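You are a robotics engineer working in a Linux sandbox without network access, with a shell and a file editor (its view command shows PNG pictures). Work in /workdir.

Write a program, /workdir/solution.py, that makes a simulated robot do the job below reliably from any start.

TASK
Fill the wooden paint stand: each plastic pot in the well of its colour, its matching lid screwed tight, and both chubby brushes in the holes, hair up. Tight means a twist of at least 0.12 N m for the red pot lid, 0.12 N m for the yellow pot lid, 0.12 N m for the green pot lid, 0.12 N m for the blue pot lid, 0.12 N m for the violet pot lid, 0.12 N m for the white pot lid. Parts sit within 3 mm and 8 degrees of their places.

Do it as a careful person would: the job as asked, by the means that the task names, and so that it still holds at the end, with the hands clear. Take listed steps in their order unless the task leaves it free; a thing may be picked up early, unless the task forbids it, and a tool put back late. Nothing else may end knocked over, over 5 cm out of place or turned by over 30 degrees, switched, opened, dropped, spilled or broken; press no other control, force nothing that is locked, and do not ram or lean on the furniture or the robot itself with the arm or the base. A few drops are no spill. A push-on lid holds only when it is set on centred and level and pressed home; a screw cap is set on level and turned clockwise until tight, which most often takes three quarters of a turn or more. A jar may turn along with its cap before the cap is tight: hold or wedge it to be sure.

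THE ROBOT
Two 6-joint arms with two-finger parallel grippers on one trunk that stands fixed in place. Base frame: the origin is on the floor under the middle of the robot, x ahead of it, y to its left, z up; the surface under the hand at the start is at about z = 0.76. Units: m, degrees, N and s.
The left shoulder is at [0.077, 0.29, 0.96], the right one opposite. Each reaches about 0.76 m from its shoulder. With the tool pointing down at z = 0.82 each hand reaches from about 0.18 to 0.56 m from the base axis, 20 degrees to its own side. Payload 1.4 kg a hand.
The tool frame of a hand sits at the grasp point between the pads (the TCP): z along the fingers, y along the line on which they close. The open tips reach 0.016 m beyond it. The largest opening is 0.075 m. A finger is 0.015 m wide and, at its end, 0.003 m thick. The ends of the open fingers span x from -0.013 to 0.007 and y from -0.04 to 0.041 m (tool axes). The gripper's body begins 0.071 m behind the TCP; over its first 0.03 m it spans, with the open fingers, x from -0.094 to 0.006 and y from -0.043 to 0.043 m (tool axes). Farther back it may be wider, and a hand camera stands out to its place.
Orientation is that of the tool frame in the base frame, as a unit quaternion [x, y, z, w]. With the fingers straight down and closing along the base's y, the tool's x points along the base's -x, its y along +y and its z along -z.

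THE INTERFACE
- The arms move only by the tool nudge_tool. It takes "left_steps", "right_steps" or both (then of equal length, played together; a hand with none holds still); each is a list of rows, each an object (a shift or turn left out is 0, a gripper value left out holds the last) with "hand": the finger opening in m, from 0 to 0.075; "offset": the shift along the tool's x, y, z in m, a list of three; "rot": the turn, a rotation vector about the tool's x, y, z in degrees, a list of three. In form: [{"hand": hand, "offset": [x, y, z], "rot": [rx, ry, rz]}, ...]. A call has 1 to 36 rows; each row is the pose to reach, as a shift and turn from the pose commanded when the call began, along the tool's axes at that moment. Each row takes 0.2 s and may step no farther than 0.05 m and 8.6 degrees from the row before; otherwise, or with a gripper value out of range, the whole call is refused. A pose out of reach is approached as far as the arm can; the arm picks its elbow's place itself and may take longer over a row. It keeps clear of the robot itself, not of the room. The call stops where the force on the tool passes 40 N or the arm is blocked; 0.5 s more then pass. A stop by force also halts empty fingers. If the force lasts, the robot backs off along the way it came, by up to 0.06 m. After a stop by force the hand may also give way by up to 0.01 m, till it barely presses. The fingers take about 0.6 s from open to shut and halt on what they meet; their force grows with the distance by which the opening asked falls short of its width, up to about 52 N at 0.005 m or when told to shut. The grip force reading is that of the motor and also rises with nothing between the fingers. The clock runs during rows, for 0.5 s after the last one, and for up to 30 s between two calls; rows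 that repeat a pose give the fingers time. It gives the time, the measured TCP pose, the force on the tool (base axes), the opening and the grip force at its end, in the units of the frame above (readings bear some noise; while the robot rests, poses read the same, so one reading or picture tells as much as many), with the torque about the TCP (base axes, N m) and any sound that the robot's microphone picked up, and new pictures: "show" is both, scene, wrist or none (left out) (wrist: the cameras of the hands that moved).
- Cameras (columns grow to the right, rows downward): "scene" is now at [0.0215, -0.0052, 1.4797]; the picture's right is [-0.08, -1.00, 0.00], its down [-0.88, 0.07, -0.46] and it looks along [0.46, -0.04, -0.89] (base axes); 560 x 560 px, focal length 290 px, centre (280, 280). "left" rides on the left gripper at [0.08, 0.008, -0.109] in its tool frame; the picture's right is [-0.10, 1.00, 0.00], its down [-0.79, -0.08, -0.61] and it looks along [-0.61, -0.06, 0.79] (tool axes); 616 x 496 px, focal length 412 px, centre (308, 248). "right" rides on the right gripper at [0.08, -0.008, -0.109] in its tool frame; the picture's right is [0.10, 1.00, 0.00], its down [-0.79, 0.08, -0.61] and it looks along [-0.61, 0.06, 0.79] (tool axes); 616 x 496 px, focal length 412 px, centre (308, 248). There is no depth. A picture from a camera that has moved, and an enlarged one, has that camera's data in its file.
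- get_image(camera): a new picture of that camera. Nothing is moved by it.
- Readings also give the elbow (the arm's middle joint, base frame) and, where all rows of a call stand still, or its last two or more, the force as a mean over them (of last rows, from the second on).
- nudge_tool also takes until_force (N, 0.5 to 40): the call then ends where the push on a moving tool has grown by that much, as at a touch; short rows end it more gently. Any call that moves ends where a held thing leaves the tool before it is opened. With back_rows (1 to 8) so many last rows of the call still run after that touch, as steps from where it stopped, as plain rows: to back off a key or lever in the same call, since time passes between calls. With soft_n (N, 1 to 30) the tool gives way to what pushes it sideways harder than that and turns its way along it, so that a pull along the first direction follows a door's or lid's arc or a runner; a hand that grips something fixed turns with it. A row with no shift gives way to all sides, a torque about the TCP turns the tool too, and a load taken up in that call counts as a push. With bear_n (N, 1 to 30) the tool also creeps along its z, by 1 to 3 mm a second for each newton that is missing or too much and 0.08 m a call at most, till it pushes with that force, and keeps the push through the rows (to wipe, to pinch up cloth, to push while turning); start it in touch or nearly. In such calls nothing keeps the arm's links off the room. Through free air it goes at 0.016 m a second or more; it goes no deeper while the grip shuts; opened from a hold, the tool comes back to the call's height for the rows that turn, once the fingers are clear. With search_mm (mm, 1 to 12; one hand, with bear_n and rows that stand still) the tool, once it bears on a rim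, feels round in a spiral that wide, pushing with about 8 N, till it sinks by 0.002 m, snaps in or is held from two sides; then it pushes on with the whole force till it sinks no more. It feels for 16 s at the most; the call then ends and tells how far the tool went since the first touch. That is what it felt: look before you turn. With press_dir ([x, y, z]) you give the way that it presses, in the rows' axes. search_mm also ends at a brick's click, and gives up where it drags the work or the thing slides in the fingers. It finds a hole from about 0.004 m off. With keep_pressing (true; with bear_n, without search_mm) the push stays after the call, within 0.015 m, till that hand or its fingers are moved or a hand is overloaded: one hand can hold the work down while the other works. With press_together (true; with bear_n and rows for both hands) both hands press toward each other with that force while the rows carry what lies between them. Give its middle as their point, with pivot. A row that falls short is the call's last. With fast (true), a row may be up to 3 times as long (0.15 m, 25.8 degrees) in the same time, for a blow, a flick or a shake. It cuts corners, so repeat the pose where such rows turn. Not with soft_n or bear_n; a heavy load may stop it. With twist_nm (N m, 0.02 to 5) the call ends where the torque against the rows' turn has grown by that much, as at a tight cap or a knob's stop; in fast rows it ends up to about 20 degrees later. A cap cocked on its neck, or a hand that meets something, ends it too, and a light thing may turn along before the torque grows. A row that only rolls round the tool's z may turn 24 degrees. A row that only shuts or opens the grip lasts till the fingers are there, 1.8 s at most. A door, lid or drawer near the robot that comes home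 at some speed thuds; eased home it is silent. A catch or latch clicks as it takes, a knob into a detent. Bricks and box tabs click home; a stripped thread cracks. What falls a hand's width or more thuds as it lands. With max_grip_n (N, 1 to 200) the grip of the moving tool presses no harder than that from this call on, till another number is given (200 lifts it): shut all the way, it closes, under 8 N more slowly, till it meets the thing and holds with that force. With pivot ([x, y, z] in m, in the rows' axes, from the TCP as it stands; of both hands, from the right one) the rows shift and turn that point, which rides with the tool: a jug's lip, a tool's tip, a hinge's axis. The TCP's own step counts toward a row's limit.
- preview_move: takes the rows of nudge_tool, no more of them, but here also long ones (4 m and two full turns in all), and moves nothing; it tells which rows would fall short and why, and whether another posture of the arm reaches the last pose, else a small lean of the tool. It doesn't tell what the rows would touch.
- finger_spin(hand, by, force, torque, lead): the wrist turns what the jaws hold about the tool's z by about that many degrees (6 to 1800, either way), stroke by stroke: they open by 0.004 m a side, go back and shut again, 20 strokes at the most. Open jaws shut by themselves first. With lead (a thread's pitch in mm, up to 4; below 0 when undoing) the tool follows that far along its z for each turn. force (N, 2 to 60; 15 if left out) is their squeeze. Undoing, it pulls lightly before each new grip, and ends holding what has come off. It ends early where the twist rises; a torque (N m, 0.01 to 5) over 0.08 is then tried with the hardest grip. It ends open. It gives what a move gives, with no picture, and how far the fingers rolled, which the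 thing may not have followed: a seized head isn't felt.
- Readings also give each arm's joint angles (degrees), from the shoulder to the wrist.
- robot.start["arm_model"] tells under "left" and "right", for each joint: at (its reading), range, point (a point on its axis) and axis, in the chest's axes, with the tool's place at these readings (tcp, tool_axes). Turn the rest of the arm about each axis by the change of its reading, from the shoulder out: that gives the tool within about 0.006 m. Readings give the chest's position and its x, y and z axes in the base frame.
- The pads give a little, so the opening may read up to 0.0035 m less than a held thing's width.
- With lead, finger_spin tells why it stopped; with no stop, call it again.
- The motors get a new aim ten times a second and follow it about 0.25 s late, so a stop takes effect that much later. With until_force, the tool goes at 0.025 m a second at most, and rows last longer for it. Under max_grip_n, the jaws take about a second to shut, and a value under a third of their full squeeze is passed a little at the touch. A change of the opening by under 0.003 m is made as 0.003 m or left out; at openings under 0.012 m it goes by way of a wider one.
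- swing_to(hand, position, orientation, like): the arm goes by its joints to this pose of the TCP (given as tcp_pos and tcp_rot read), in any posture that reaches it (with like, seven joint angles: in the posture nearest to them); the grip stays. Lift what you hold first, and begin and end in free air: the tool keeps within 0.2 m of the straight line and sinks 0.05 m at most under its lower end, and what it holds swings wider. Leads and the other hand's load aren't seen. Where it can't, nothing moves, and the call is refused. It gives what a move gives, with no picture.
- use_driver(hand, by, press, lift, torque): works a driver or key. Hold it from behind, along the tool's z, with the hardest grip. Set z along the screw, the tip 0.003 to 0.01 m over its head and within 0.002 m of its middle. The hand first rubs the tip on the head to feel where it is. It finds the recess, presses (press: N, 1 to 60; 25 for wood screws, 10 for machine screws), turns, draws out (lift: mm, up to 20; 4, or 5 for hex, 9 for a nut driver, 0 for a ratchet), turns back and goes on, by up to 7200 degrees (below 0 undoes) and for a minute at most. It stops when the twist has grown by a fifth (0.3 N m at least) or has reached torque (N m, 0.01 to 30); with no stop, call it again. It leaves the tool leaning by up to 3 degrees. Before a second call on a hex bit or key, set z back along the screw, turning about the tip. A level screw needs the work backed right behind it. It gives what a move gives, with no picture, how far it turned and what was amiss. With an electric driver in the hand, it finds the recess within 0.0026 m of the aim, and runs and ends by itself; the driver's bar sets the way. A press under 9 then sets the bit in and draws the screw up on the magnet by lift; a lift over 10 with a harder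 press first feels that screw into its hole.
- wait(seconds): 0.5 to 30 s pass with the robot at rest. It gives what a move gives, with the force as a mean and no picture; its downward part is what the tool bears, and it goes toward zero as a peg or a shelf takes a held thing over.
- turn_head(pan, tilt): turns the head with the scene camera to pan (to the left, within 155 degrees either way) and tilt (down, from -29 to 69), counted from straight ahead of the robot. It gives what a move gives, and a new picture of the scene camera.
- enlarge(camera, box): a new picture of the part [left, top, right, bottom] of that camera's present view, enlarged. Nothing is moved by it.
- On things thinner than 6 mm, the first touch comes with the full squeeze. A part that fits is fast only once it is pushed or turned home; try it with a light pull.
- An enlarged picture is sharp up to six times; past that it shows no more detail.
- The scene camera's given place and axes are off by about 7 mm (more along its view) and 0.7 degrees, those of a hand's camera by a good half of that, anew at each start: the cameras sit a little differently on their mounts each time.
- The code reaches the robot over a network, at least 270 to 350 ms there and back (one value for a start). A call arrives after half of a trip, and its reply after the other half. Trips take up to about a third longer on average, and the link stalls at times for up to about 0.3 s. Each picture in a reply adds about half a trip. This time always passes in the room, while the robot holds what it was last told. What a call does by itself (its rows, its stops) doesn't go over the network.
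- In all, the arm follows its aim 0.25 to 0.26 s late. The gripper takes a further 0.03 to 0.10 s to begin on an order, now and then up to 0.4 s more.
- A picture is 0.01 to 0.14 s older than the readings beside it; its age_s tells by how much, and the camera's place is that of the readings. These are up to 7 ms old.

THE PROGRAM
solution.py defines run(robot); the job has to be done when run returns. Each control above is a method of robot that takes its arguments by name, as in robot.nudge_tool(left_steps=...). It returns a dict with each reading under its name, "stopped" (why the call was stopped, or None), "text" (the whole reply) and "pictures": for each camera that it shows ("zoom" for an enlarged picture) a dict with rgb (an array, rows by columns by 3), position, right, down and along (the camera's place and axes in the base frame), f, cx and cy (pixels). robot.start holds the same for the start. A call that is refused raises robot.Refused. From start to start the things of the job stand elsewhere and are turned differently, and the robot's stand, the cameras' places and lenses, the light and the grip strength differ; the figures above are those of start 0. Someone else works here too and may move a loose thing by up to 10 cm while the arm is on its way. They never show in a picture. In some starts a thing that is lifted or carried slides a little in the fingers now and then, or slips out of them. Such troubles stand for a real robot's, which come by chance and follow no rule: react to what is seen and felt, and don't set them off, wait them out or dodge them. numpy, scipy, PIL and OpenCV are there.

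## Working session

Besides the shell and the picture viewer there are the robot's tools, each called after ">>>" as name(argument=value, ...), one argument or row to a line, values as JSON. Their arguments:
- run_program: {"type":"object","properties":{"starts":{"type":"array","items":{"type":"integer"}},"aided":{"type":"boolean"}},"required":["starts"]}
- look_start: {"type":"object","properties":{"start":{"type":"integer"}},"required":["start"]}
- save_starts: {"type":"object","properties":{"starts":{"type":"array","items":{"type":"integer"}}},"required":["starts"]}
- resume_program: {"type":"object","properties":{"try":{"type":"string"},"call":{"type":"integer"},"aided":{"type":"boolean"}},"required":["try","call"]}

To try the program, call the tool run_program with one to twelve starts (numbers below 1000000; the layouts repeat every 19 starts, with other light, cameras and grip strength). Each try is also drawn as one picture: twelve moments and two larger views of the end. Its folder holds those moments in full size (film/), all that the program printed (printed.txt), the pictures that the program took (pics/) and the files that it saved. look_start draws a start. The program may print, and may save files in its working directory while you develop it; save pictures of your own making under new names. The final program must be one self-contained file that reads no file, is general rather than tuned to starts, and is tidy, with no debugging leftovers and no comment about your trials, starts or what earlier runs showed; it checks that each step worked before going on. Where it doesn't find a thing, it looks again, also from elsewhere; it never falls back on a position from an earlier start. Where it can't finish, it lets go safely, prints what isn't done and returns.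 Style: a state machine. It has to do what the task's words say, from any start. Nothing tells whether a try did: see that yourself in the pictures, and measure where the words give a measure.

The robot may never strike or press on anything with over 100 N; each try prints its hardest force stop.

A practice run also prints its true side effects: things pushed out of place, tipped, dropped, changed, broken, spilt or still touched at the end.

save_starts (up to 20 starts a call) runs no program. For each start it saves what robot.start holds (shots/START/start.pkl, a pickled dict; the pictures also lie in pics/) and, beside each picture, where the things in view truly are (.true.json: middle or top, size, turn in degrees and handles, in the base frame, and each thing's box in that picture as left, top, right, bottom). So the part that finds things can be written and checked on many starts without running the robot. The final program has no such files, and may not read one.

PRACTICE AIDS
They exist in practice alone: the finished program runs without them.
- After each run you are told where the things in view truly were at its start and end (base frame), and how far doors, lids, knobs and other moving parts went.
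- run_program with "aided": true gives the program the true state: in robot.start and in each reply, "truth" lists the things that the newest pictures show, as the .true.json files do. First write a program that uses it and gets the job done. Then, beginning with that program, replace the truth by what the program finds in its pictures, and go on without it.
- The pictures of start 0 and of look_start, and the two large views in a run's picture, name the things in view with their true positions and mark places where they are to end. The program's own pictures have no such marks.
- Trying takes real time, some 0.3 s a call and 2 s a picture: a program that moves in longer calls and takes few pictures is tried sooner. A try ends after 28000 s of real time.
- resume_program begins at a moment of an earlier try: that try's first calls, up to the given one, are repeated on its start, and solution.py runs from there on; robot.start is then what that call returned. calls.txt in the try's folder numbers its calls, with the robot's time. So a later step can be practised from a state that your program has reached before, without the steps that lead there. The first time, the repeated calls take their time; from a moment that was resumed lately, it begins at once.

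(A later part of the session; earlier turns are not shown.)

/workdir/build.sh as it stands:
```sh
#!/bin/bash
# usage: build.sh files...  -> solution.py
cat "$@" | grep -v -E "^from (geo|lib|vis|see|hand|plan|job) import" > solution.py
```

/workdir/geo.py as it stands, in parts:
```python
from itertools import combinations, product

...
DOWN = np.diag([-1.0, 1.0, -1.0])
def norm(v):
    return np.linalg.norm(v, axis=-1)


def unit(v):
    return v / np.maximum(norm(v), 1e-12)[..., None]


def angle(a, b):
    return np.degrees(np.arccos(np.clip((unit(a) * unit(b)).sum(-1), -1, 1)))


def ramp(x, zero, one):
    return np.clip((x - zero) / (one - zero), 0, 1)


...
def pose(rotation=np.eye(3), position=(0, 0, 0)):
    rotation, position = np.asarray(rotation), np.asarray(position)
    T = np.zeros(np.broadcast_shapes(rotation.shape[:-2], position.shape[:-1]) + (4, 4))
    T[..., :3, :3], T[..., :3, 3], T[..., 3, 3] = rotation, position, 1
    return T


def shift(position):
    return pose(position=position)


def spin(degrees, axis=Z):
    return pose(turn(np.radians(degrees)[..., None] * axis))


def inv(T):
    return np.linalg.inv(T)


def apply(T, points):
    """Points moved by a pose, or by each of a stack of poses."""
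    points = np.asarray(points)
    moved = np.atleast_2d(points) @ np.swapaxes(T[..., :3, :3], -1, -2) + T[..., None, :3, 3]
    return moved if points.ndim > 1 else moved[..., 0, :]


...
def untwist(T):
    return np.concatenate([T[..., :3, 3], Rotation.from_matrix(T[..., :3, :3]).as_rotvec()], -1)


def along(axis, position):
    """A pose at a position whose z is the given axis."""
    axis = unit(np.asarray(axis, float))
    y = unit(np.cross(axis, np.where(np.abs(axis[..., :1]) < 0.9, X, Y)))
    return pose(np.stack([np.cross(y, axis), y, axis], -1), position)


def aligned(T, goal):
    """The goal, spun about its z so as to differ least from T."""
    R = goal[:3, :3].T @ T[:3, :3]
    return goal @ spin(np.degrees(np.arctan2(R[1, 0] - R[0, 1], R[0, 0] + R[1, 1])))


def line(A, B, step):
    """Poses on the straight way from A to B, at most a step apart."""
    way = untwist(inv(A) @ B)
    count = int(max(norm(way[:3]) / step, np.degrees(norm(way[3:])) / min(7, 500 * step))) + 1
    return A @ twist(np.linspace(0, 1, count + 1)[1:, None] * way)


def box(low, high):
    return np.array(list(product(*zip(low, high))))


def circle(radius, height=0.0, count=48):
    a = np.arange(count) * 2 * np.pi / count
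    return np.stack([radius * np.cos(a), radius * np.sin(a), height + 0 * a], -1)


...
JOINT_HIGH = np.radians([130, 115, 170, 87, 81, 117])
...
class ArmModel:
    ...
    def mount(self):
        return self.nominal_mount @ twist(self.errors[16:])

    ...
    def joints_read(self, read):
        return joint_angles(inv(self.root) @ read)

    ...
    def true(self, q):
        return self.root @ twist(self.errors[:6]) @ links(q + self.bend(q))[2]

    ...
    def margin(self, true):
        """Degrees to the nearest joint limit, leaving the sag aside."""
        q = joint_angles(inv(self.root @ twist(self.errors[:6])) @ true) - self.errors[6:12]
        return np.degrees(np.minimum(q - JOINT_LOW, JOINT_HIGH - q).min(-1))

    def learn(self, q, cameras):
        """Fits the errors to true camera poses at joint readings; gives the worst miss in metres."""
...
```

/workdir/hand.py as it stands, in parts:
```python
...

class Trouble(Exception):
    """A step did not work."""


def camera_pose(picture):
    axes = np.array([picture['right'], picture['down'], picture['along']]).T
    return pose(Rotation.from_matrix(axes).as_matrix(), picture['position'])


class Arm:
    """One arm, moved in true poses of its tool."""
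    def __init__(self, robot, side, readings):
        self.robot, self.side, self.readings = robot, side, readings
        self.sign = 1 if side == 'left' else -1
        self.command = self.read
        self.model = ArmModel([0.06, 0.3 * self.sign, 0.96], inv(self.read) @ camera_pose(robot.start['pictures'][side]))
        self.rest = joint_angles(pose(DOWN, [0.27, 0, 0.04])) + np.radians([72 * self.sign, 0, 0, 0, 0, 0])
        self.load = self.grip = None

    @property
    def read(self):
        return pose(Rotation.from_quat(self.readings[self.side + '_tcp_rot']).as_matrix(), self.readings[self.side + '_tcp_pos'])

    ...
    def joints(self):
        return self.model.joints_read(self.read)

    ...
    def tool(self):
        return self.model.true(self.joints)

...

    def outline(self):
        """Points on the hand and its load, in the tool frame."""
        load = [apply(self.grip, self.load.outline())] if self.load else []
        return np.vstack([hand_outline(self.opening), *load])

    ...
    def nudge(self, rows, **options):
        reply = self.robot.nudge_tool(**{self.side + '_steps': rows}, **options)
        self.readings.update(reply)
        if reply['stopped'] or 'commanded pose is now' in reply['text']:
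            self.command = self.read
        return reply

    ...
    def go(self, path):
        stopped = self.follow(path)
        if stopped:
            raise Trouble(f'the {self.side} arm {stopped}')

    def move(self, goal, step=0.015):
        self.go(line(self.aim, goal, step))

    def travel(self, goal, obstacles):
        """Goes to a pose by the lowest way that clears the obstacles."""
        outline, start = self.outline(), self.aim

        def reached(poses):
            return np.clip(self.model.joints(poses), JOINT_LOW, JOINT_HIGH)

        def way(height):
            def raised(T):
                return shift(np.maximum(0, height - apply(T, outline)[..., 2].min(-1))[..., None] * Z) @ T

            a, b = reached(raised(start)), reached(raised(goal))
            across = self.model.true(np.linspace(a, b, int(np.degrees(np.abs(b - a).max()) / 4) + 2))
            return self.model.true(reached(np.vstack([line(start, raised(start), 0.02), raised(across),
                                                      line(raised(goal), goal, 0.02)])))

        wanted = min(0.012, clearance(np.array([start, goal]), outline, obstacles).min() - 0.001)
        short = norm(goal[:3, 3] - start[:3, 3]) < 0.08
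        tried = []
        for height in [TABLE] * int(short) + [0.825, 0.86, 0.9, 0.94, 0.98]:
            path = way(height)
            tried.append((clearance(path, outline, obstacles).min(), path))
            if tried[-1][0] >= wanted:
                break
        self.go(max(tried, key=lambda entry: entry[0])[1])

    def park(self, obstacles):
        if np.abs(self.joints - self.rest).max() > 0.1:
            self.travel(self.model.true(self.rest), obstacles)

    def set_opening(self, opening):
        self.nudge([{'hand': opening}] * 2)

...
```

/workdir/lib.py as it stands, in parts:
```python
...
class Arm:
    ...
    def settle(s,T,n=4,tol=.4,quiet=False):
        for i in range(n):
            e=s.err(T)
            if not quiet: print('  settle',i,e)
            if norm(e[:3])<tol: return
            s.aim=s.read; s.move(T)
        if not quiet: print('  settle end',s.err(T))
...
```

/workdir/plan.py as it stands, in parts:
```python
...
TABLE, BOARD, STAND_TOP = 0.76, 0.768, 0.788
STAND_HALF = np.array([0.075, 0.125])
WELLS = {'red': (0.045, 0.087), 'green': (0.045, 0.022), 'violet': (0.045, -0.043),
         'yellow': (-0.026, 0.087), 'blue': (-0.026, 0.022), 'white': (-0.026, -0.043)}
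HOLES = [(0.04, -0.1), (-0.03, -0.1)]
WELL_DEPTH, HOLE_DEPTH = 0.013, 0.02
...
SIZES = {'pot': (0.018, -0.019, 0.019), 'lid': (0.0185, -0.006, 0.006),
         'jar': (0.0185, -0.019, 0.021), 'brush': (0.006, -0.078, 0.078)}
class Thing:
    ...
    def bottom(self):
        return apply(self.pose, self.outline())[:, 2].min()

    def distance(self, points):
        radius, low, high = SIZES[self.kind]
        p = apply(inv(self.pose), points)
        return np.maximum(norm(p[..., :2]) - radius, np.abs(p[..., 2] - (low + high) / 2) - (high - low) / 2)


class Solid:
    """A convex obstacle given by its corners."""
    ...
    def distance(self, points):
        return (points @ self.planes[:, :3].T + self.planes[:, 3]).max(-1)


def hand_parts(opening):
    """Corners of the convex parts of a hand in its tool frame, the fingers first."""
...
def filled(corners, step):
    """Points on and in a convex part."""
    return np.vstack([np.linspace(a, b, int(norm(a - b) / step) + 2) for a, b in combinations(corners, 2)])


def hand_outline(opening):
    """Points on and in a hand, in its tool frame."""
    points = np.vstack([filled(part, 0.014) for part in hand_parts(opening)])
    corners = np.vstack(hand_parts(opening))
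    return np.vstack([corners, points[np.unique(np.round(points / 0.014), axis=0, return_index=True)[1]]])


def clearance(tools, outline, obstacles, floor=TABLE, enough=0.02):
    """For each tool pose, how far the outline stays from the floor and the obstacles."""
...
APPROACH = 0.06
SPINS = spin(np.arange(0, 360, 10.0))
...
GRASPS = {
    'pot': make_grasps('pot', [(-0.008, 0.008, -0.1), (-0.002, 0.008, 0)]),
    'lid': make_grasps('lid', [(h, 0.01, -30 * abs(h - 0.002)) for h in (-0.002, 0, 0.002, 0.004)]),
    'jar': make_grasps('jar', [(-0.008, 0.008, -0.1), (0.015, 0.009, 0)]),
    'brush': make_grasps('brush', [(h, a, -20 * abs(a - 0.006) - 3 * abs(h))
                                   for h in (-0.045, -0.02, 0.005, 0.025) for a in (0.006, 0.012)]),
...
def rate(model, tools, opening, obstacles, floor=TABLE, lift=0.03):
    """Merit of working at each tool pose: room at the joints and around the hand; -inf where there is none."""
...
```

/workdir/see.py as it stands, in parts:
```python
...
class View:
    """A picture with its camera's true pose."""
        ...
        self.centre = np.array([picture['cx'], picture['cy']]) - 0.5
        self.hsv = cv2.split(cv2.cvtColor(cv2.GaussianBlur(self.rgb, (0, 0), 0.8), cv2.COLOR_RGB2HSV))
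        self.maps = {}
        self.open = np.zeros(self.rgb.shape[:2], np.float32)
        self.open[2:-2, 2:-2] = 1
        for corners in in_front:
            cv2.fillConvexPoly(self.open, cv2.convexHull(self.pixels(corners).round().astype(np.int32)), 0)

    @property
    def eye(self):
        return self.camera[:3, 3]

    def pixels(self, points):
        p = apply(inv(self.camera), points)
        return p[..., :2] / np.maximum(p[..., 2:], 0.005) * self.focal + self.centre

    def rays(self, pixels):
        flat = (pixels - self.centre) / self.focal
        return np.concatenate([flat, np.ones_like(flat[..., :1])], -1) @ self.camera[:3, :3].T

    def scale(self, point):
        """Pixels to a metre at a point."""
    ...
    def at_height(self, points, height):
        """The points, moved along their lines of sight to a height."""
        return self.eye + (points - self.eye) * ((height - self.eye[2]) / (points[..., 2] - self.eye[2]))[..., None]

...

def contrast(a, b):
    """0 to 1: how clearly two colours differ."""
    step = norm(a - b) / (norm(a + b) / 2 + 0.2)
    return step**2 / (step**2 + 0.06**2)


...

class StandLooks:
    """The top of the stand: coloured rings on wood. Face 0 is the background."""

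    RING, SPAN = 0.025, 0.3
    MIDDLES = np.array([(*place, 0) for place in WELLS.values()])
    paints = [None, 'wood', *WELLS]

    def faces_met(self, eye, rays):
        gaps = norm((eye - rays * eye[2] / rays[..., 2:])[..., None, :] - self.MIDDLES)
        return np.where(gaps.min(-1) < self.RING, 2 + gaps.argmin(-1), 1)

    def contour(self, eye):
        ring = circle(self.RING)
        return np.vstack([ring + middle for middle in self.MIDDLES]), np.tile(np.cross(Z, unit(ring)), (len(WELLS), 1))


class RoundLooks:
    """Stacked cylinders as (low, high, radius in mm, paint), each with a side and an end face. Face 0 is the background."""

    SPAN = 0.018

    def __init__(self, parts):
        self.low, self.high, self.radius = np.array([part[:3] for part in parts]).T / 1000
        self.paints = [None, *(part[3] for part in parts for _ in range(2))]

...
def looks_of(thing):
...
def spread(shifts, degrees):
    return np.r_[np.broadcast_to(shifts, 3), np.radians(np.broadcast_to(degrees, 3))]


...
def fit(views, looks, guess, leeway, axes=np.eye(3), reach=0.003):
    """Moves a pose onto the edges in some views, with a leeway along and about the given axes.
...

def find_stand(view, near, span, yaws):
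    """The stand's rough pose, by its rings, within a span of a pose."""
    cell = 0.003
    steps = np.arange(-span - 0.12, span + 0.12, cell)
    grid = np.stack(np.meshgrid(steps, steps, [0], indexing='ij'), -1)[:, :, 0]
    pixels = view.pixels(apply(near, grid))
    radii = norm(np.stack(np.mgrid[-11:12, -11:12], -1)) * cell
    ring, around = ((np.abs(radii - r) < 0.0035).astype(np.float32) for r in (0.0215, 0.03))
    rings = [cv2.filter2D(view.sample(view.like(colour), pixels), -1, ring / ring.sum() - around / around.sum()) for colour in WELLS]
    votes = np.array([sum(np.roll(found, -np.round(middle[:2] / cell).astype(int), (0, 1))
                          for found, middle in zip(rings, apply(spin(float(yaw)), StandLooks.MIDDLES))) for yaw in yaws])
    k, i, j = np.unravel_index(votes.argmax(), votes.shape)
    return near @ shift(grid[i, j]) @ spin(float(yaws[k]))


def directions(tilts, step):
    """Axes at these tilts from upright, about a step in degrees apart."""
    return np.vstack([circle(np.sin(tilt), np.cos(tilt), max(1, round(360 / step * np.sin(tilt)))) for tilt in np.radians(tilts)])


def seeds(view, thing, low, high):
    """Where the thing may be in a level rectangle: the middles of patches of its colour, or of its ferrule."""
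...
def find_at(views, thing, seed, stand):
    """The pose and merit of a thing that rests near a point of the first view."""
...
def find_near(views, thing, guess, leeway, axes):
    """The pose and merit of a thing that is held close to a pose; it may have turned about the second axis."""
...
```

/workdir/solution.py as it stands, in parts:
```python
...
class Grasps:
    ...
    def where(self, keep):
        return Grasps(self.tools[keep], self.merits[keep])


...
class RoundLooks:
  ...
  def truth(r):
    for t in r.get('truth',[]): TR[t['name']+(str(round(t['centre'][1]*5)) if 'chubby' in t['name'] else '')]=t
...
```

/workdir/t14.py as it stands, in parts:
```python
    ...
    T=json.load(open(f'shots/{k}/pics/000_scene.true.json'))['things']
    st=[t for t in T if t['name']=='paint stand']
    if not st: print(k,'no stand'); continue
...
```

```bash
cd /workdir; python3 - <<'E'
h=open('hand.py').read()
h=h.replace('''    def travel(self, goal, obstacles):''','''    def glide(self, goal, stage=0.01):
        """Goes straight to a pose in short stages, aiming off by as much as the joints have been lagging."""
        way = line(self.tool, goal, stage / 2)
        for part in np.array_split(way, (len(way) + 1) // 2):
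            lag = self.model.joints_read(self.command) - self.joints
            self.lag = 0.7 * lag + 0.3 * self.lag
            self.go(self.model.true(self.model.joints(part) + self.lag))

    def press(self, depth):
        """Aims lower by a depth, slowly; the soft joints turn that into about 0.3 N a millimetre."""
        self.move(shift(-depth * Z) @ self.aim, 0.0025)

    def travel(self, goal, obstacles):''')
h=h.replace("        self.load = self.grip = None\n","        self.lag = np.zeros(6)\n        self.load = self.grip = None\n")
h=h.replace('''    def outline(self):
        """Points on the hand and its load''','''    @property
    def load_pose(self):
        return self.tool @ self.grip

    def outline(self):
        """Points on the hand and its load''')
i=h.index('    def set_opening')
h=h[:i]+'''    def settle(self):
        self.readings.update(self.robot.wait(seconds=0.5))

    def set_opening(self, opening):
        self.nudge([{'hand': opening}] * 2)

    def check_grip(self, thing):
        if not 0.72 * 2 * thing.radius - 0.001 < self.opening < 2 * thing.radius + 0.002:
            raise Trouble(f'the {self.side} hand does not hold the {thing}')

    def shut_on(self, thing):
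        """Grips a thing, which the pads centre and square up between them."""
        self.set_opening(0)
        self.check_grip(thing)
        seen = inv(self.tool) @ thing.pose
        self.load, self.grip = thing, along(seen[:3, 2] * [1, 0, 1], seen[:3, 3] * [1, 0, 1])

    def release(self):
        """Opens the hand and draws it back."""
        thing, self.load = self.load, None
        thing.pose = self.load_pose
        self.set_opening(thing.opening)
        self.move(self.aim @ shift(-APPROACH * Z), 0.01)
'''
open('hand.py','w').write(h)

s=open('see.py').read()
s=s.replace('''def contrast(a, b):''','''class Camera:
    def __init__(self, robot, name):
        self.robot, self.name, self.first = robot, name, robot.start['pictures'][name]

    def view(self, place, around=None, in_front=()):
        """A new picture from this true pose, enlarged around some points if any are given."""
        if around is None:
            return View(self.robot.get_image(camera=self.name)['pictures'][self.name], place, in_front)
        pixels, size = View(self.first, place).pixels(around), np.array(self.first['rgb'].shape[1::-1])
        half = np.clip(np.ptp(pixels, axis=0) / size, 0.15, 1).max() * size / 2
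        middle = np.clip((pixels.min(0) + pixels.max(0)) / 2, half, size - half)
        frame = np.r_[middle - half, middle + half].round().astype(int).tolist()
        return View(self.robot.enlarge(camera=self.name, box=frame)['pictures']['zoom'], place, in_front)


def contrast(a, b):''')
i=s.index('class StandLooks'); j=s.index('class RoundLooks')
s=s[:i]+'''class StandLooks:
    """The top of the stand: coloured rings and dark holes in wood. Face 0 is the background."""

    SPAN = 0.3
    MIDDLES = np.array([(*place, 0) for place in (*WELLS.values(), *HOLES)])
    RADII = np.array([0.025] * len(WELLS) + [0.00675] * len(HOLES))
    FACES = np.r_[2 + np.arange(len(WELLS)), 0, 0]
    paints = [None, 'wood', *WELLS]

    def faces_met(self, eye, rays):
        gaps = norm((eye - rays * eye[2] / rays[..., 2:])[..., None, :] - self.MIDDLES) - self.RADII
        return np.where(gaps.min(-1) < 0, self.FACES[gaps.argmin(-1)], 1)

    def contour(self, eye):
        rims = [circle(radius) + middle for radius, middle in zip(self.RADII, self.MIDDLES)]
        return np.vstack(rims), np.tile(np.cross(Z, circle(1)), (len(rims), 1))


'''+s[j:]
s=s.replace("def find_stand(view, near, span, yaws):","def spot_stand(view, near, span, yaws):")
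s=s.replace('''def directions(tilts, step):''','''def find_stand(view, near, span, tilt=0.7):
    """The stand's pose as a view shows it: close to a pose or else within a span of it; None if it is not seen."""
    for wide in (False, True):
        place = spot_stand(view, near, span, range(-24, 25, 4)) if wide else near
        for reach in (0.004, 0.002):
            place, support, count = fit([view], StandLooks(), place, spread(0.01, [tilt, tilt, 2 * tilt]), reach=reach)
        if support > 0.6 and count > 40:
            return place


def directions(tilts, step):''')
open('see.py','w').write(s)
E
cat > job.py <<'E'
from see import *

# ---------------------------------------------------------------- what is known of the table

LID_SET, LID_RIM = 0.019, 0.006
USUAL_MERIT = {'pot': 0.76, 'lid': 0.92, 'jar': 0.82, 'brush': 0.84}
STRIPS = [((-0.2, y - 0.2, 0), (0.16, y + 0.2, 0)) for y in (0.36, 0, -0.36)]


def credit(thing, merit):
    """Above 0 where a match is good enough to be believed."""
    return merit - USUAL_MERIT[thing.kind] + 0.24


class Table:
    """The stand and the things of the job. The bench is the place where the stand was first seen."""

    def __init__(self, stand):
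        self.bench = self.stand = stand
        self.paints = {colour: [Thing('pot', colour, None), Thing('lid', colour, None)] for colour in WELLS}
        self.brushes = [Thing('brush', 'chubby', None) for _ in HOLES]

    def things(self):
        return [thing for group in (*self.paints.values(), self.brushes) for thing in group]

    def obstacles(self, *but):
        stand = Solid(apply(self.stand, box((*-STAND_HALF, TABLE - STAND_TOP), (*STAND_HALF, 0))))
        clutter = Solid(apply(self.bench, box((0.135, -0.7, -0.03), (0.5, 0.7, 0.012))))
        return [stand, clutter, *(thing for thing in self.things() if thing.pose is not None and thing not in but)]

    def homes(self, thing):
        """The places in the stand that are meant for a thing."""
        if thing.kind == 'brush':
            return [self.stand @ shift([*hole, -SIZES['brush'][1] - HOLE_DEPTH]) for hole in HOLES]
        return [self.stand @ shift([*WELLS[thing.colour], -SIZES['pot'][1] - WELL_DEPTH])]

    def spot(self, thing, wanted_y):
        """A pose for a thing to stand on the free strip in front of the stand."""
        places = self.bench @ shift([(-0.135, y, TABLE - STAND_TOP - SIZES[thing.kind][1]) for y in np.arange(-0.12, 0.121, 0.01)])
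        room = np.min([obstacle.distance(places[:, :3, 3]) for obstacle in self.obstacles(thing)[2:]], 0, initial=1)
        return places[(10 * np.minimum(room, 0.075) - np.abs(places[:, 1, 3] - wanted_y)).argmax()]


class Job:
    def __init__(self, robot):
        self.robot = robot
        readings = dict(robot.start)
        self.arms = [Arm(robot, side, readings) for side in ('left', 'right')]
        self.cameras = {name: Camera(robot, name) for name in ('scene', 'left', 'right')}
        self.table = self.head = self.colour = None
        self.calibrated, self.home, self.tight, self.covered = [], {}, set(), set()

    def other(self, arm):
        return self.arms[arm is self.arms[0]]

    def holder(self, thing):
        return next((arm for arm in self.arms if arm.load is thing), None)

    def obstacles(self, arm, *but):
        """What an arm has to keep clear of, the other hand included."""
        for each in self.arms:
            if each.load:
                each.load.pose = each.load_pose
        return (self.table.obstacles(arm.load, *but) if self.table else []) + self.other(arm).solids()

    def travel(self, arm, goal):
        arm.travel(goal, self.obstacles(arm))

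    def park(self, arm):
        arm.park(self.obstacles(arm))

    # ------------------------------------------------------------ looking

    def look(self, arm, around=None, hiding=()):
        """A view from a hand, enlarged around some points; the hands and some things hide what lies behind them."""
        arm.settle()
        camera, other = arm.camera, self.other(arm)
        depth = 1 if around is None else apply(inv(camera), around.mean(0))[2] + 0.005
        parts = [filled(apply(other.tool, part), 0.005) for part in hand_parts(other.opening)]
        parts = [points[(0.02 < ahead) & (ahead < depth)] for points in parts for ahead in [apply(inv(camera), points)[:, 2]]]
        parts += [apply(arm.tool, part) for part in hand_parts(arm.opening)[:5]]
        parts += [apply(thing.pose, thing.outline() * 1.12) for thing in hiding]
        return self.cameras[arm.side].view(camera, around, [part for part in parts if len(part) > 2])

    def look_at(self, arm, thing, margin):
        return self.look(arm, (apply(thing.pose, thing.outline())[:, None] + circle(margin, 0, 4)).reshape(-1, 3))

    def go_to_see(self, arm, target, eyes, near, but=(), tilts=(20, 35, 50, 65, 80)):
        """Brings a camera to see a point from another side than some eyes do, with the arm close to a pose."""
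        sight = pose(along(np.array([-0.3, 0, 0.95]), np.zeros(3))[:3, :3], arm.model.mount[:3, 3])
        sights = along(-directions(tilts, 15), target)[:, None] @ SPINS[None, ::2] @ shift(-0.21 * Z)
        tools = (sights @ inv(sight)).reshape(-1, 4, 4)
        tools = tools[arm.model.margin(tools) > 4]
        places = apply(tools, sight[:3, 3])
        obstacles = self.obstacles(arm, *but)
        rays = target + np.linspace(0.1, 0.9, 17)[:, None, None] * (places - target)
        seen = np.min([obstacle.distance(rays.reshape(-1, 3)) for obstacle in obstacles], 0).reshape(17, -1).min(0)
        apart = np.min([angle(places - target, eye - target) for eye in eyes], 0, initial=90)
        merits = 2 * ramp(seen, 0, 0.012) + ramp(apart, 10, 45) - 0.3 * norm(arm.model.joints(tools) - arm.model.joints(near))
        tools = tools[np.argsort(-merits)[:300]]
        free = clearance(tools, arm.outline(), self.obstacles(arm), BOARD, 0.03) > 0.022
        if not free.any():
            raise Trouble(f'the {arm.side} hand finds no place to look from')
        self.travel(arm, tools[free.argmax()])

    def anchor(self, view):
        """Sets a view's camera right by the stand that it shows."""
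        seen = find_stand(view, self.table.stand, 0.03, 0.3)
        if seen is None or norm(seen[:3, 3] - self.table.stand[:3, 3]) > 0.015:
            raise Trouble('the stand is not where it was')
        return self.table.stand @ inv(seen)

    def find_resting(self, views, thing):
        """Updates where a thing rests from close views."""
        reach = np.array([0.03, 0.03, 0]) + 0.05 * (thing.kind == 'brush')
        middle = views[0].at_height(thing.pose[:3, 3], 0.785)
        starts = seeds(views[0], thing, middle - reach, middle + reach)
        place, merit = max((find_at(views, thing, seed, self.table.stand) for seed in starts), key=lambda found: found[1], default=(None, 0))
        if credit(thing, merit) < 0:
            raise Trouble(f'the {thing} is not where it was')
        thing.pose = aligned(thing.pose, place)

    def find_held(self, views, holder, leeway):
        """Updates where a thing is in a hand."""
        thing = holder.load
        holder.check_grip(thing)
        place, merit = find_near(views, thing, holder.load_pose, leeway, holder.tool[:3, :3])
        if credit(thing, merit) < -0.1:
            raise Trouble(f'the {thing} is not seen in the {holder.side} hand')
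        thing.pose = aligned(holder.load_pose, place)

    def measure_load(self, arm):
        arm.load.pose = arm.load_pose
        self.find_held([self.look_at(arm, arm.load, 0.008)], arm, spread([0.002, 0.001, 0.002], [1, 5, 1]))
        arm.grip = inv(arm.tool) @ arm.load.pose

    # ------------------------------------------------------------ getting a thing into the right grip

    def rate_at(self, arm, thing, place, grasps, *but):
        """Merit of each grasp, at each spin, of a thing that stands at a place."""
        floor = max(TABLE, min(Thing(thing.kind, None, place).bottom(), BOARD))
        return rate(arm.model, place @ SPINS @ grasps[:, None], thing.opening, self.table.obstacles(thing, *but), floor)

    def rate_load(self, arm, place, *but):
        return self.rate_at(arm, arm.load, place, inv(arm.grip)[None], *but)[0]

    def take(self, arm, thing, tool, find):
        """Looks at a thing from two sides, then grips it close to a planned pose."""
        grasp, back = inv(thing.pose) @ tool, shift(-APPROACH * Z)
        arm.set_opening(thing.opening)
        self.go_to_see(arm, thing.pose[:3, 3], [apply(tool @ back, arm.model.mount[:3, 3])], tool @ back, [thing])
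        views = [self.look_at(arm, thing, 0.025)]
        find(views)
        self.travel(arm, thing.pose @ grasp @ back)
        find([self.look_at(arm, thing, 0.012), *views])
        tool_now = thing.pose @ grasp
        if angle(tool_now[:3, :3].T, tool[:3, :3].T).max() > 18:
            return False
        arm.glide(tool_now @ shift(-0.035 * Z), 0.02)
        arm.glide(tool_now)
        arm.shut_on(thing)
        return True

    def pick_up(self, thing, prospects):
        grasps, merits = GRASPS[thing.kind]
        totals = np.array([self.rate_at(arm, thing, thing.pose, grasps) + (merits + prospects[arm])[:, None] for arm in self.arms])
        if not np.isfinite(totals.max()):
            raise Trouble(f'no hand can get at the {thing}')
        side, grasp, spun = np.unravel_index(totals.argmax(), totals.shape)
        arm = self.arms[side]
        self.park(self.other(arm))
        if self.take(arm, thing, thing.pose @ SPINS[spun] @ grasps[grasp], lambda views: self.find_resting(views, thing)):
            arm.move(shift(0.04 * Z) @ arm.aim, 0.008)
            self.measure_load(arm)

    def meet(self, giver, prospects, room_to_turn=0):
        """The free hand grips what the other one holds, in the air, by the most promising grasp."""
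        taker, thing = self.other(giver), giver.load
        grasps, merits = GRASPS[thing.kind]
        merits, spins = merits + prospects, SPINS[::2]
        held = inv(giver.grip)
        solids = [Solid(apply(held, part)) for part in hand_parts(giver.opening)]
        tools = (spins @ grasps[:, None]).reshape(-1, 4, 4)
        wanted = np.repeat(np.isfinite(merits), len(spins))
        gaps = np.min([clearance(tools[wanted] @ shift(-back * Z), hand_outline(thing.opening), solids, -1) for back in (0, 0.03)], 0)
        merits = np.repeat(merits, len(spins))[wanted] + np.where(gaps > 0.003, 2 * ramp(gaps, 0, 0.012), -np.inf)
        best = np.argsort(-merits)[:60]
        tools, merits = tools[wanted][best], merits[best]
        x = self.table.bench[0, 3]
        points = np.array(list(product((x - 0.08, x), (-0.06, 0, 0.06), (0.9, 0.94, 0.98))))
        places = (along(directions(range(0, 181, 30), 30), points[:, None])[:, :, None] @ spins).reshape(-1, 4, 4)
        places = places[giver.model.margin(places @ held) > 8]
        places = places[giver.model.joints(places @ held)[:, 5] < JOINT_HIGH[5] - np.radians(room_to_turn)]
        places = places[clearance(places @ held, giver.outline(), [], 0.825) > 0]
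        aims = places[:, None] @ tools
        margins = np.minimum(taker.model.margin(aims), giver.model.margin(places @ held)[:, None])
        apart = taker.sign * (apply(aims, WRIST_FROM_TOOL) - apply(places @ held, WRIST_FROM_TOOL)[:, None])[..., 1]
        totals = merits + ramp(margins, 8, 30) + 2 * ramp(apart, 0.1, 0.35) - 8 * places[:, None, 2, 3]
        totals[(margins < 8) | (apart < 0.12)] = -np.inf
        obstacles = self.table.obstacles(thing)
        for i, j in zip(*np.unravel_index(np.argsort(-totals, axis=None)[:500], totals.shape)):
            if (np.isfinite(totals[i, j]) and rate(taker.model, aims[i, j][None], thing.opening, obstacles, 0.825)[0] > 2
                    and clearance((places[i] @ held)[None], giver.outline(), obstacles)[0] > 0.015):
                break
        else:
            raise Trouble(f'the hands cannot meet at the {thing}')
        self.park(taker)
        self.travel(giver, places[i] @ held)
        self.measure_load(giver)
        if not self.take(taker, thing, thing.pose @ tools[j], lambda views: self.find_held(views, giver, spread(0.005, 3))):
            raise Trouble(f'the {thing} has turned in the {giver.side} hand')

    def hover(self, arm, goal, height, *but):
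        """Brings the load over a goal; gives the goal, spun as suits the arm."""
        merits = self.rate_load(arm, goal, *but)
        merits = merits - 0.03 * norm(arm.model.joints(goal @ SPINS @ inv(arm.grip)) - arm.joints)
        goal = goal @ SPINS[merits.argmax()]
        self.park(self.other(arm))
        self.travel(arm, shift(height * Z) @ goal @ inv(arm.grip))
        return goal

    def set_down(self, arm, goal):
        goal = self.hover(arm, goal, 0.025)
        self.measure_load(arm)
        arm.glide(shift(0.003 * Z) @ aligned(arm.load_pose, goal) @ inv(arm.grip))
        arm.press(0.008)
        arm.release()

    def bring(self, thing, goal, usable=0, *but):
        """Gets a thing into a hand that can set it at a goal, by way of the table or the other hand if need be."""
        grasps = GRASPS[thing.kind][0]
        for _ in range(5):
            holder = self.holder(thing)
            if holder and self.rate_load(holder, goal, *but).max() + nearest(holder, usable) > 0.5:
                return holder
            spot = self.table.spot(thing, 0)
            final = {arm: self.rate_at(arm, thing, goal, grasps, *but).max(1) + usable for arm in self.arms}
            staged = thing.kind == 'brush' or (not holder and norm(thing.pose[:3, 3] - spot[:3, 3]) < 0.02)
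            interim = {arm: -np.inf if staged else self.rate_at(arm, thing, spot, grasps).max(1) for arm in self.arms}
            prospects = {arm: np.maximum(2 * final[arm] - 0.5, np.maximum(interim[arm], -2)) for arm in self.arms}
            if not holder:
                self.pick_up(thing, prospects)
            elif not staged and self.rate_load(holder, spot).max() > 0.5:
                self.set_down(holder, spot)
            else:
                self.meet(holder, prospects[self.other(holder)])
                holder.release()
                self.park(holder)
        raise Trouble(f'no grip on the {thing} suits its place')
E
```

```text
(no output)
```

```bash
cd /workdir; python3 - <<'E'
j=open('job.py').read()
j=j.replace("def bring(self, thing, goal, usable=0, *but):","def bring(self, thing, goal, *but):")
j=j.replace(".max() + nearest(holder, usable) > 0.5",".max() > 0.5").replace(".max(1) + usable for arm",".max(1) for arm")
j=j.replace("LID_SET, LID_RIM = 0.019, 0.006\n","LID_SET, LID_TIGHT, NECK_DEPTH = 0.019, 0.015, 0.006\nTABLE_TURNS, TWIST = 620, 0.33\nWRIST_FROM_TOOL = np.array([-0.044, 0, -0.24])\n")
j=j.replace("self.calibrated, self.home, self.tight, self.covered = [], {}, set(), set()",
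 "self.calibrated, self.done, self.covered, self.tight = set(), set(), set(), set()\n        self.troubles = Counter()")
j+='''
    def insert(self, arm, goal, depth):
        """Lowers the load to a goal of which the last depth lies in or over another part; tells if it went home."""
        tool = aligned(arm.load_pose, goal) @ inv(arm.grip)
        arm.glide(shift((depth + 0.004) * Z) @ tool, 0.005)
        arm.press(depth + 0.012)
        arm.check_grip(arm.load)
        return arm.load_pose[2, 3] - goal[2, 3] < depth / 2

    # ------------------------------------------------------------ states: each gives the next one

    def set_up(self):
        for arm in self.arms:
            self.park(arm)
        head = camera_pose(self.robot.turn_head(pan=0, tilt=60)['pictures']['scene'])
        middle = shift([0.48, 0, STAND_TOP])
        view = self.cameras['scene'].view(head, apply(middle, box((-0.23, -0.25, 0), (0.23, 0.25, 0))))
        seen = find_stand(view, spot_stand(view, middle, 0.3, range(-30, 31, 6)), 0.03)
        if seen is None:
            raise Trouble('the stand is not seen')
        stand = aligned(seen, shift(view.at_height(seen[:3, 3], STAND_TOP)))
        self.table, self.head = Table(stand), stand @ inv(seen) @ head
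        return self.survey

    def survey(self):
        for arm in self.arms:
            self.park(arm)
        table = self.table
        corners = [apply(table.bench, box(*strip)) for strip in STRIPS]
        views = [self.cameras['scene'].view(self.head, around) for around in corners]
        self.search(list(zip(views, corners)))
        return self.calibrate if len(self.calibrated) < 2 else self.choose

    def search(self, areas):
        """Confirms the things where they were, and seeks the others, in views of level areas."""
        table = self.table
        for thing in table.things():
            if thing.pose is not None and thing not in self.done:
                seed = apply(thing.pose, 0.0465 * Z * (thing.kind == 'brush'))
                view = min(areas, key=lambda area: norm(area[1].mean(0) - seed))[0]
                place, merit = find_at([view], thing, seed, table.stand)
                thing.pose = place if credit(thing, merit) > 0.05 else None
        for colour, group in table.paints.items():
            lost = [thing for thing in group if thing.pose is None]
            if colour in self.covered and len(lost) == len(group):
                kinds = ['jar'] if colour in self.tight else ['jar', 'pot', 'lid']
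                found = self.candidates(areas, [Thing(kind, colour, None) for kind in kinds])
                if found:
                    group[:] = lost = [Thing(kind, colour, None) for kind in (['jar'] if found[0].kind == 'jar' else ['pot', 'lid'])]
            self.assign(lost, areas)
        self.assign([brush for brush in table.brushes if brush.pose is None], areas)

    def candidates(self, areas, sought):
        """Believable matches for things of one colour, the best first."""
        found = []
        for (view, corners), kind in product(areas, {thing.kind for thing in sought}):
            for seed in seeds(view, Thing(kind, sought[0].colour, None), corners.min(0), corners.max(0)):
                if not self.table.taken(seed):
                    thing = Thing(kind, sought[0].colour, None)
                    thing.pose, merit = find_at([view], thing, seed, self.table.stand)
                    found.append((credit(thing, merit), thing))
        return [thing for merit, thing in sorted(found, key=lambda entry: -entry[0]) if merit > 0]

    def assign(self, lost, areas):
        for match in self.candidates(areas, lost):
            thing = next((thing for thing in lost if thing.kind == match.kind and thing.pose is None), None)
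            if thing and not self.table.taken(match.pose[:3, 3]):
                thing.pose = match.pose

    def calibrate(self):
        """Learns an arm's errors from pictures of the stand."""
        arm = next(arm for arm in self.arms if arm not in self.calibrated)
        stand, root = self.table.stand, arm.model.root[:3, 3]
        bearing = np.degrees(np.arctan2(*(stand[:3, 3] - root)[1::-1]))
        joints, cameras, miss = [], [], 1
        for yaw, lean, toward, distance in CALIBRATION_VIEWS:
            tool = spin(bearing + toward) @ spin(-lean, Y) @ spin(yaw - toward) @ pose(DOWN)
            sight = apply(tool, unit(CLEAR_SIGHT))
            tool = shift(stand[:3, 3] + 0.02 * Y + sight * distance / sight[2] - apply(tool, arm.model.mount[:3, 3])) @ tool
            while arm.model.margin(tool) < 4 and norm(tool[:2, 3] - root[:2]) > 0.2:
                tool[:2, 3] += 0.01 * unit(root[:2] - tool[:2, 3])
            self.travel(arm, tool)
            view = self.look(arm)
            seen = find_stand(view, spot_stand(view, stand, 0.05, range(-9, 10, 3)), 0.05, 5)
            if seen is not None:
                joints.append(arm.joints)
                cameras.append(stand @ inv(seen) @ view.camera)
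                miss = arm.model.learn(np.array(joints), np.array(cameras))
        if len(joints) < 5 or miss > 0.003:
            raise Trouble(f'the {arm.side} arm does not agree with its camera')
        self.calibrated.add(arm)
        self.park(arm)
        return self.calibrate if len(self.calibrated) < 2 else self.choose

    def choose(self):
        table = self.table
        tasks = [colour for colour, group in table.paints.items() if group[0] not in self.done]
        tasks += [brush for brush in table.brushes if brush not in self.done]
        if not tasks:
            return None
        self.task = min(tasks, key=lambda task: self.troubles[task])
        group = table.paints.get(self.task, [self.task])
        if any(thing.pose is None for thing in group):
            raise Trouble('not found: ' + ', '.join(str(thing) for thing in group if thing.pose is None))
        if self.task in table.brushes:
            return self.plant_brush
        return self.seat_jar if self.task in self.tight else self.stage_pot

    def stage_pot(self):
        """Stands the pot where a hand can turn a lid on it."""
        pot, *lid = self.table.paints[self.task]
        spot = self.table.spot(pot, -0.04)
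        if norm(pot.pose[:3, 3] - spot[:3, 3]) > 0.02 or angle(pot.pose[:3, 2], Z) > 10:
            self.set_down(self.bring(pot, spot), spot)
        return self.set_lid if lid else self.screw_lid

    def set_lid(self):
        pot, lid = self.table.paints[self.task]
        arm = self.bring(lid, shift(pot.pose[:3, 3] + LID_SET * Z), pot)
        goal = self.hover(arm, shift(pot.pose[:3, 3] + LID_SET * Z), 0.045, pot)
        for _ in range(5):
            self.measure_load(arm)
            view = self.look(arm, apply(pot.pose, pot.outline() * 1.7), [lid])
            self.find_resting([view], pot)
            goal = aligned(goal, shift(pot.pose[:3, 3] + LID_SET * Z))
            self.covered.add(self.task)
            if self.insert(arm, goal, NECK_DEPTH):
                arm.release()
                self.table.paints[self.task] = [Thing('jar', self.task, shift(lid.pose[:3, 3] - LID_SET * Z))]
                return self.screw_lid
            arm.move(shift(0.045 * Z) @ goal @ inv(arm.grip), 0.005)
        raise Trouble(f'the {lid} does not go onto its pot')

    def screw_lid(self):
        """Turns the lid in strokes, pressing so that the pot stays, and lifts the jar."""
        jar = self.table.paints[self.task][0]
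        lid = Thing('lid', jar.colour, shift(jar.pose[:3, 3] + LID_SET * Z))
        grasp = pose(DOWN, 0.0115 * Z)
        arm, stroke = max(((arm, arm.stroke(lid.pose, grasp)) for arm in self.arms), key=lambda entry: len(entry[1]))
        if len(stroke) < 15:
            raise Trouble(f'no hand can turn the {lid}')
        self.park(self.other(arm))
        arm.set_opening(lid.opening)
        self.travel(arm, shift(0.045 * Z) @ lid.pose @ stroke[0] @ grasp)
        place, merit = find_near([self.look_at(arm, lid, 0.015)], lid, lid.pose, spread([0.01, 0.01, 0.002], 3), np.eye(3))
        if credit(lid, merit) < 0:
            raise Trouble(f'the {lid} is not on its pot')
        lid.pose = shift(place[:3, 3])
        for count in range(int(np.ceil(TABLE_TURNS / STROKE_STEP / (len(stroke) - 1)))):
            if count:
                arm.load = None
                arm.set_opening(lid.opening)
                arm.go(shift(0.012 * Z) @ lid.pose @ stroke[::-1] @ grasp)
            arm.glide(lid.pose @ stroke[0] @ grasp, 0.006)
            arm.shut_on(lid)
            held, centre = inv(lid.pose @ stroke[0]) @ arm.tool, shift(arm.load_pose[:3, 3])
            arm.press(0.025)
            arm.go(shift(-0.028 * Z) @ centre @ stroke @ held)
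            lid.pose = shift(arm.load_pose[:3, 3])
            arm.move(arm.tool, 0.005)
        pot = Thing('pot', jar.colour, shift([*lid.pose[:2, 3], jar.pose[2, 3]]))
        arm.move(shift(0.05 * Z) @ arm.aim, 0.006)
        arm.load, arm.grip = jar, arm.grip @ shift(-LID_TIGHT * Z)
        view = self.look(arm, apply(pot.pose, pot.outline() * 1.7))
        if credit(pot, find_at([view], pot, pot.pose[:3, 3], self.table.stand)[1]) > 0:
            arm.load, arm.grip = lid, arm.grip @ shift(LID_TIGHT * Z)
            self.table.paints[self.task] = [pot, lid]
            raise Trouble(f'the {lid} has not taken hold')
        self.measure_load(arm)
        return self.tighten_lid

    def tighten_lid(self):
        """One hand holds the pot from below and feels the twist while the other turns the lid."""
        jar = self.table.paints[self.task][0]
        arm, grasps = self.holder(jar), GRASPS['jar'][0]
        helper = self.other(arm)
        self.meet(arm, np.where((grasps[:, 2, 2] > 0.999) & (grasps[:, 2, 3] < 0), 0, -np.inf), 150)
        helper.settle()
        axis, start, idle = arm.load_pose, arm.aim, helper.torque
        turned = twisted = 0
        while twisted < TWIST and turned < 140:
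            turned += 4 if twisted < 0.08 else 1.5
            arm.go([axis @ spin(-turned) @ inv(axis) @ start])
            twisted = abs(helper.torque - idle)
            print('   twist', turned, round(twisted, 2))
        arm.move(axis @ spin(4 - turned) @ inv(axis) @ start)
        helper.release()
        self.park(helper)
        if twisted < TWIST:
            raise Trouble(f'the {jar.colour} lid does not come tight')
        self.tight.add(self.task)
        return self.seat_jar

    def seat_jar(self):
        jar = self.table.paints[self.task][0]
        home = self.table.homes(jar)[0]
        arm = self.bring(jar, home)
        home = self.hover(arm, home, 0.045)
        for _ in range(4):
            self.measure_load(arm)
            goal = inv(self.anchor(self.look(arm, None, [jar, *self.done]))) @ home
            if self.insert(arm, goal, WELL_DEPTH):
                arm.release()
                self.done.add(jar)
                return self.survey
            arm.move(shift(0.045 * Z) @ home @ inv(arm.grip), 0.005)
        raise Trouble(f'the {jar} does not go into its well')

    def plant_brush(self):
        """Stands a brush in a hole while the other hand's camera watches its end."""
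        brush = self.task
        home = next(home for home in self.table.homes(brush) if not self.table.taken(home[:3, 3]))
        arm = self.bring(brush, home)
        helper = self.other(arm)
        home = self.hover(arm, home, HOLE_DEPTH + 0.04)
        self.measure_load(arm)
        for _ in range(4):
            arm.glide(shift((HOLE_DEPTH + 0.016) * Z) @ aligned(arm.load_pose, home) @ inv(arm.grip))
            end, views = apply(arm.load_pose, -0.07 * Z), []
            for _ in range(2):
                self.go_to_see(helper, end, [view.eye for view in views], helper.tool, tilts=(40, 50, 60, 70))
                view = self.look(helper, end + box((-0.07, -0.07, -0.03), (0.07, 0.07, 0.08)), self.done)
                view.camera = self.anchor(view) @ view.camera
                views.append(view)
            place, support, _ = fit(views, looks_of(brush), arm.load_pose, spread(0.005, 3), reach=0.006)
            print('   brush', round(support, 2), (apply(place, -0.078 * Z) - apply(arm.load_pose, -0.078 * Z)) * 1e3)
            arm.grip = inv(arm.tool) @ place
            if self.insert(arm, home, HOLE_DEPTH):
                arm.release()
                self.done.add(brush)
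                return self.survey
        raise Trouble(f'the {brush} does not go into its hole')

    def let_go(self):
        """Sets down what the hands hold, and clears them."""
        for arm in self.arms:
            thing = arm.load
            if thing and (arm.opening < thing.radius or self.other(arm).load is thing):
                arm.release()
            elif thing:
                arm.move(shift(0.03 * Z) @ arm.tool, 0.008)
                spot = self.table.spot(thing, 0.05 * arm.sign)
                lying = shift([*spot[:2, 3], TABLE + thing.radius]) @ spin(np.array([90.0, 270, 0, 180])) @ spin(90.0, Y)
                places = list(lying[:2]) if thing.kind == 'brush' else [spot, *lying, spot @ spin(180.0, Y)]
                goal = self.hover(arm, max(places, key=lambda place: np.isfinite(self.rate_load(arm, place).max())), 0.02)
                arm.glide(goal @ inv(arm.grip))
                arm.press(0.005)
                arm.release()
            else:
                arm.set_opening(max(arm.opening, 0.053))
        return self.survey if self.table else self.set_up

    def run(self):
        state = self.set_up
        while state:
            try:
                state = state()
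            except (Trouble, self.robot.Refused) as trouble:
                print('trouble:', trouble)
                self.troubles[self.task] += 1
                state = self.let_go if sum(self.troubles.values()) < 6 else None


def run(robot):
    Job(robot).run()
'''
j=j.replace("self.table = self.head = self.colour = None","self.table = self.head = self.task = None")
j=j.replace('''    def homes(self, thing):''','''    def taken(self, point):
        """Whether a known thing is at a point."""
        return any(thing.pose is not None and thing.distance(point) < 0.006 for thing in self.things())

    def homes(self, thing):''')
j=j.replace("STRIPS = [","CLEAR_SIGHT = np.array([-0.3, 0, 0.95])\nCALIBRATION_VIEWS = [(0, 0, 0, -0.27), (70, 15, 60, -0.24), (0, 25, 0, -0.21), (-70, 15, -60, -0.24), (0, 15, 90, -0.19), (20, 15, -90, -0.19)]\nSTRIPS = [")
j=j.replace("along(np.array([-0.3, 0, 0.95]), np.zeros(3))","along(CLEAR_SIGHT, np.zeros(3))")
j=j.replace("-0.27), (70","0.27), (70").replace("60, -0.24)","60, 0.24)").replace("0, -0.21)","0, 0.21)").replace("90, -0.19)","90, 0.19)")
open('job.py','w').write(j)
h=open('hand.py').read()
h=h.replace('''    def park(self, obstacles):''','''    def stroke(self, place, grasp):
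        """The longest run of clockwise spins of a place through which the hand can keep a grasp."""
        spins = spin(-np.arange(0, 720, STROKE_STEP))
        runs = np.split(spins, np.flatnonzero(self.model.margin(place @ spins @ grasp) < 5))
        return max((run[1:] for run in runs), key=len)

    def park(self, obstacles):''')
h=h.replace("class Trouble(","STROKE_STEP = 6.0\n\n\nclass Trouble(")
open('hand.py','w').write(h)
g=open('geo.py').read()
g=g.replace("from itertools import","from collections import Counter\nfrom itertools import")
open('geo.py','w').write(g)
E
cat > dbg.py <<'E'
from job import *
# ---- development harness (never part of the final program)
import pickle,time,os,glob,traceback
np.set_printoptions(precision=1,suppress=True,linewidth=170)
RESUME=None
class Proxy:
    def __init__(s,robot,n=0): s.r=robot; s.n=n; s.start=robot.start; s.Refused=robot.Refused; s.truth={}; s.note(robot.start)
    def note(s,r):
        for t in r.get('truth',[]) or []:
            s.truth[t['name']+(str(t['centre']) if 'chubby' in t['name'] else '')]=dict(t,n=s.n)
    def __getattr__(s,k):
        f=getattr(s.r,k)
        def call(**kw):
            s.n+=1; r=f(**kw); s.note(r); s.last=r
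            if r.get('stopped') or 'hear' in r['text'] or 'sound' in r['text'].lower(): print('  #%d'%s.n,k,r.get('stopped'),[l for l in r['text'].split('\n') if 'hear' in l or 'sound' in l.lower()])
            return r
        return call
def truth_of(P,th,kind=None):
    kind=kind or th.kind; name={'pot':'%s paint pot','jar':'%s paint pot','lid':'%s pot lid','brush':'%s paintbrush'}[kind]%th.colour
    c=[t for k,t in P.truth.items() if t['name']==name and t['n']>=P.n-1]
    return min(c,key=lambda t:norm(np.array(t['centre'])-th.pose[:3,3])) if c else None
def cmp(J,th):
    t=truth_of(J.robot,th)
    return '' if t is None else 'err %s tilt %.0f/%d'%((th.pose[:3,3]-t['centre']-J.off)*1e3,angle(th.pose[:3,2],Z),t['tilt'])
def wrap(name,after):
    f=getattr(Job,name)
    def g(J,*a,**k):
        r=f(J,*a,**k); after(J,r,*a); return r
    g.__name__=name; setattr(Job,name,g)
def gd(arm):
    g=arm.grip; return 'grip %s lean %.0f/%.1f w %.1f'%(g[:3,3]*1e3,np.degrees(np.arctan2(g[0,2],-g[2,2])),np.degrees(g[1,2]),arm.opening*1e3)
wrap('find_resting',lambda J,r,views,th:print('  #%d rest'%J.robot.n,th,len(views),th.pose[:3,3]*1e3,cmp(J,th)))
wrap('find_held',lambda J,r,views,h,l:print('  #%d held'%J.robot.n,h.side,h.load,len(views),'moved',(inv(h.tool)@h.load.pose-h.grip)[:3,3]*1e3,'%.1f deg'%angle(h.load.pose[:3,2],h.load_pose[:3,2]),cmp(J,h.load)))
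wrap('take',lambda J,r,arm,th,*a:print('  #%d take'%J.robot.n,arm.side,th,r and gd(arm)))
wrap('anchor',lambda J,r,v:print('  #%d anchor'%J.robot.n,(apply(r,J.table.stand[:3,3])-J.table.stand[:3,3])*1e3,np.degrees(untwist(r)[3:])))
wrap('insert',lambda J,r,arm,goal,d:print('  #%d INSERT'%J.robot.n,arm.side,arm.load,r,(arm.load_pose-goal)[:3,3]*1e3,'tilt %.1f'%angle(arm.load_pose[:3,2],Z),gd(arm)))
wrap('set_down',lambda J,r,arm,goal:print('  #%d down'%J.robot.n,arm.side,goal[:3,3]*1e3))
_look=Job.look
def look(J,*a,**k):
    v=_look(J,*a,**k); VIEWS[J.robot.n]=v; return v
Job.look=look
VIEWS={}
def snapshot(J,state):
    r=J.robot
    def pid(o):
        return 'robot' if o is r else None
    with open('state_%04d.pkl'%r.n,'wb') as f:
        arms=[{k:v for k,v in vars(a).items() if k not in('robot','model','load','readings')}|{'errors':a.model.errors,'mount':a.model.nominal_mount,'load':a.load and J.table.things().index(a.load)} for a in J.arms]
        T=J.table; th=T.things() if T else []
        pickle.dump(dict(state=state.__name__,n=r.n,arms=arms,off=J.off,readings={k:v for k,v in J.arms[0].readings.items() if k not in('pictures','truth')},
          firsts={k:c.first for k,c in J.cameras.items()},head=J.head,task=J.task if not isinstance(J.task,Thing) else th.index(J.task),
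          table=T and dict(bench=T.bench,stand=T.stand,things=[(t.kind,t.colour,t.pose) for t in th]),
          cal=[a.side for a in J.calibrated],done=[th.index(t) for t in J.done],covered=J.covered,tight=J.tight),f)
def restore(robot,file):
    D=pickle.load(open(file,'rb')); P=Proxy(robot,D['n']); P.start=dict(D['readings'],pictures=D['firsts'])
    J=Job(P); T=J.table=Table(D['table']['bench']); T.stand=D['table']['stand']; th=[Thing(*t) for t in D['table']['things']]
    T.paints={c:[t for t in th if t.colour==c] for c in WELLS}; T.brushes=[t for t in th if t.kind=='brush']
    for a,d in zip(J.arms,D['arms']):
        a.model.errors,a.model.nominal_mount=d.pop('errors'),d.pop('mount'); l=d.pop('load'); vars(a).update(d); a.load=None if l is None else th[l]
    J.off,J.head,J.covered,J.tight=D['off'],D['head'],D['covered'],D['tight']; J.task=th[D['task']] if isinstance(D['task'],int) else D['task']
    J.calibrated={a for a in J.arms if a.side in D['cal']}; J.done={th[i] for i in D['done']}
    return J,getattr(J,D['state'])
def run(robot):
    if RESUME: J,state=restore(robot,glob.glob(RESUME)[0])
    else: J=Job(Proxy(robot)); J.off=np.zeros(3); state=J.set_up
    t0=time.time(); names=('set_up survey calibrate choose stage_pot set_lid screw_lid tighten_lid seat_jar plant_brush let_go look_around').split()
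    for name in names:
        if not hasattr(Job,name): continue
        def make(f,name):
            def g(J):
                if name!='choose': snapshot(J,g); print('#%d %s %s t=%.0f real=%.0f'%(J.robot.n,name,J.task or '',J.arms[0].readings['time'],time.time()-t0))
                r=f(J)
                if name=='set_up':
                    t=J.robot.truth.get('paint stand'); s=J.table.stand[:3,3]
                    J.off=s-np.r_[t['centre'][:2] if t else (round((s[0]-.365)/.05)*.05+.365,round(s[1]/.05)*.05),.788]; print('  stand',s*1e3,'off',J.off*1e3)
                if name=='survey': print('  lost',[str(t) for t in J.table.things() if t.pose is None])
                if STOP and STOP(J,name): return None
                return r
            g.__name__=name; return g
        setattr(Job,name,make(getattr(Job,name),name))
    first=getattr(J,state.__name__); J.set_up_=J.set_up
    try: J.run(first)
    except Exception: print(traceback.format_exc())
    finally:
        pickle.dump({n:(v.camera,v.focal,v.centre,np.packbits(v.open>0)) for n,v in VIEWS.items()},open('views.pkl','wb'))
        print('END #%d t=%.0f real=%.0f done %d troubles %d'%(J.robot.n,J.arms[0].readings['time'],time.time()-t0,len(J.done),sum(J.troubles.values())))
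STOP=None
E
sed -i 's/    def run(self):\n        state = self.set_up/X/' job.py
python3 - <<'E'
j=open('/workdir/job.py').read()
j=j.replace("    def run(self):\n        state = self.set_up\n","    def run(self, state):\n").replace("    Job(robot).run()","    job = Job(robot)\n    job.run(job.set_up)")
open('/workdir/job.py','w').write(j)
E
cat > mk.sh <<'E'
#!/bin/bash
# mk.sh [extra python lines...] : dev build
./build.sh geo.py plan.py hand.py see.py job.py dbg.py
for l in "$@"; do echo "$l" >> solution.py; done
python3 -m pyflakes solution.py 2>/dev/null | grep -v redefinition; python3 -c "import ast;ast.parse(open('solution.py').read())"
E
chmod +x mk.sh; ./mk.sh "STOP=lambda J,n:n=='seat_jar' or sum(J.troubles.values())>1"
```

```text
(no output)
```

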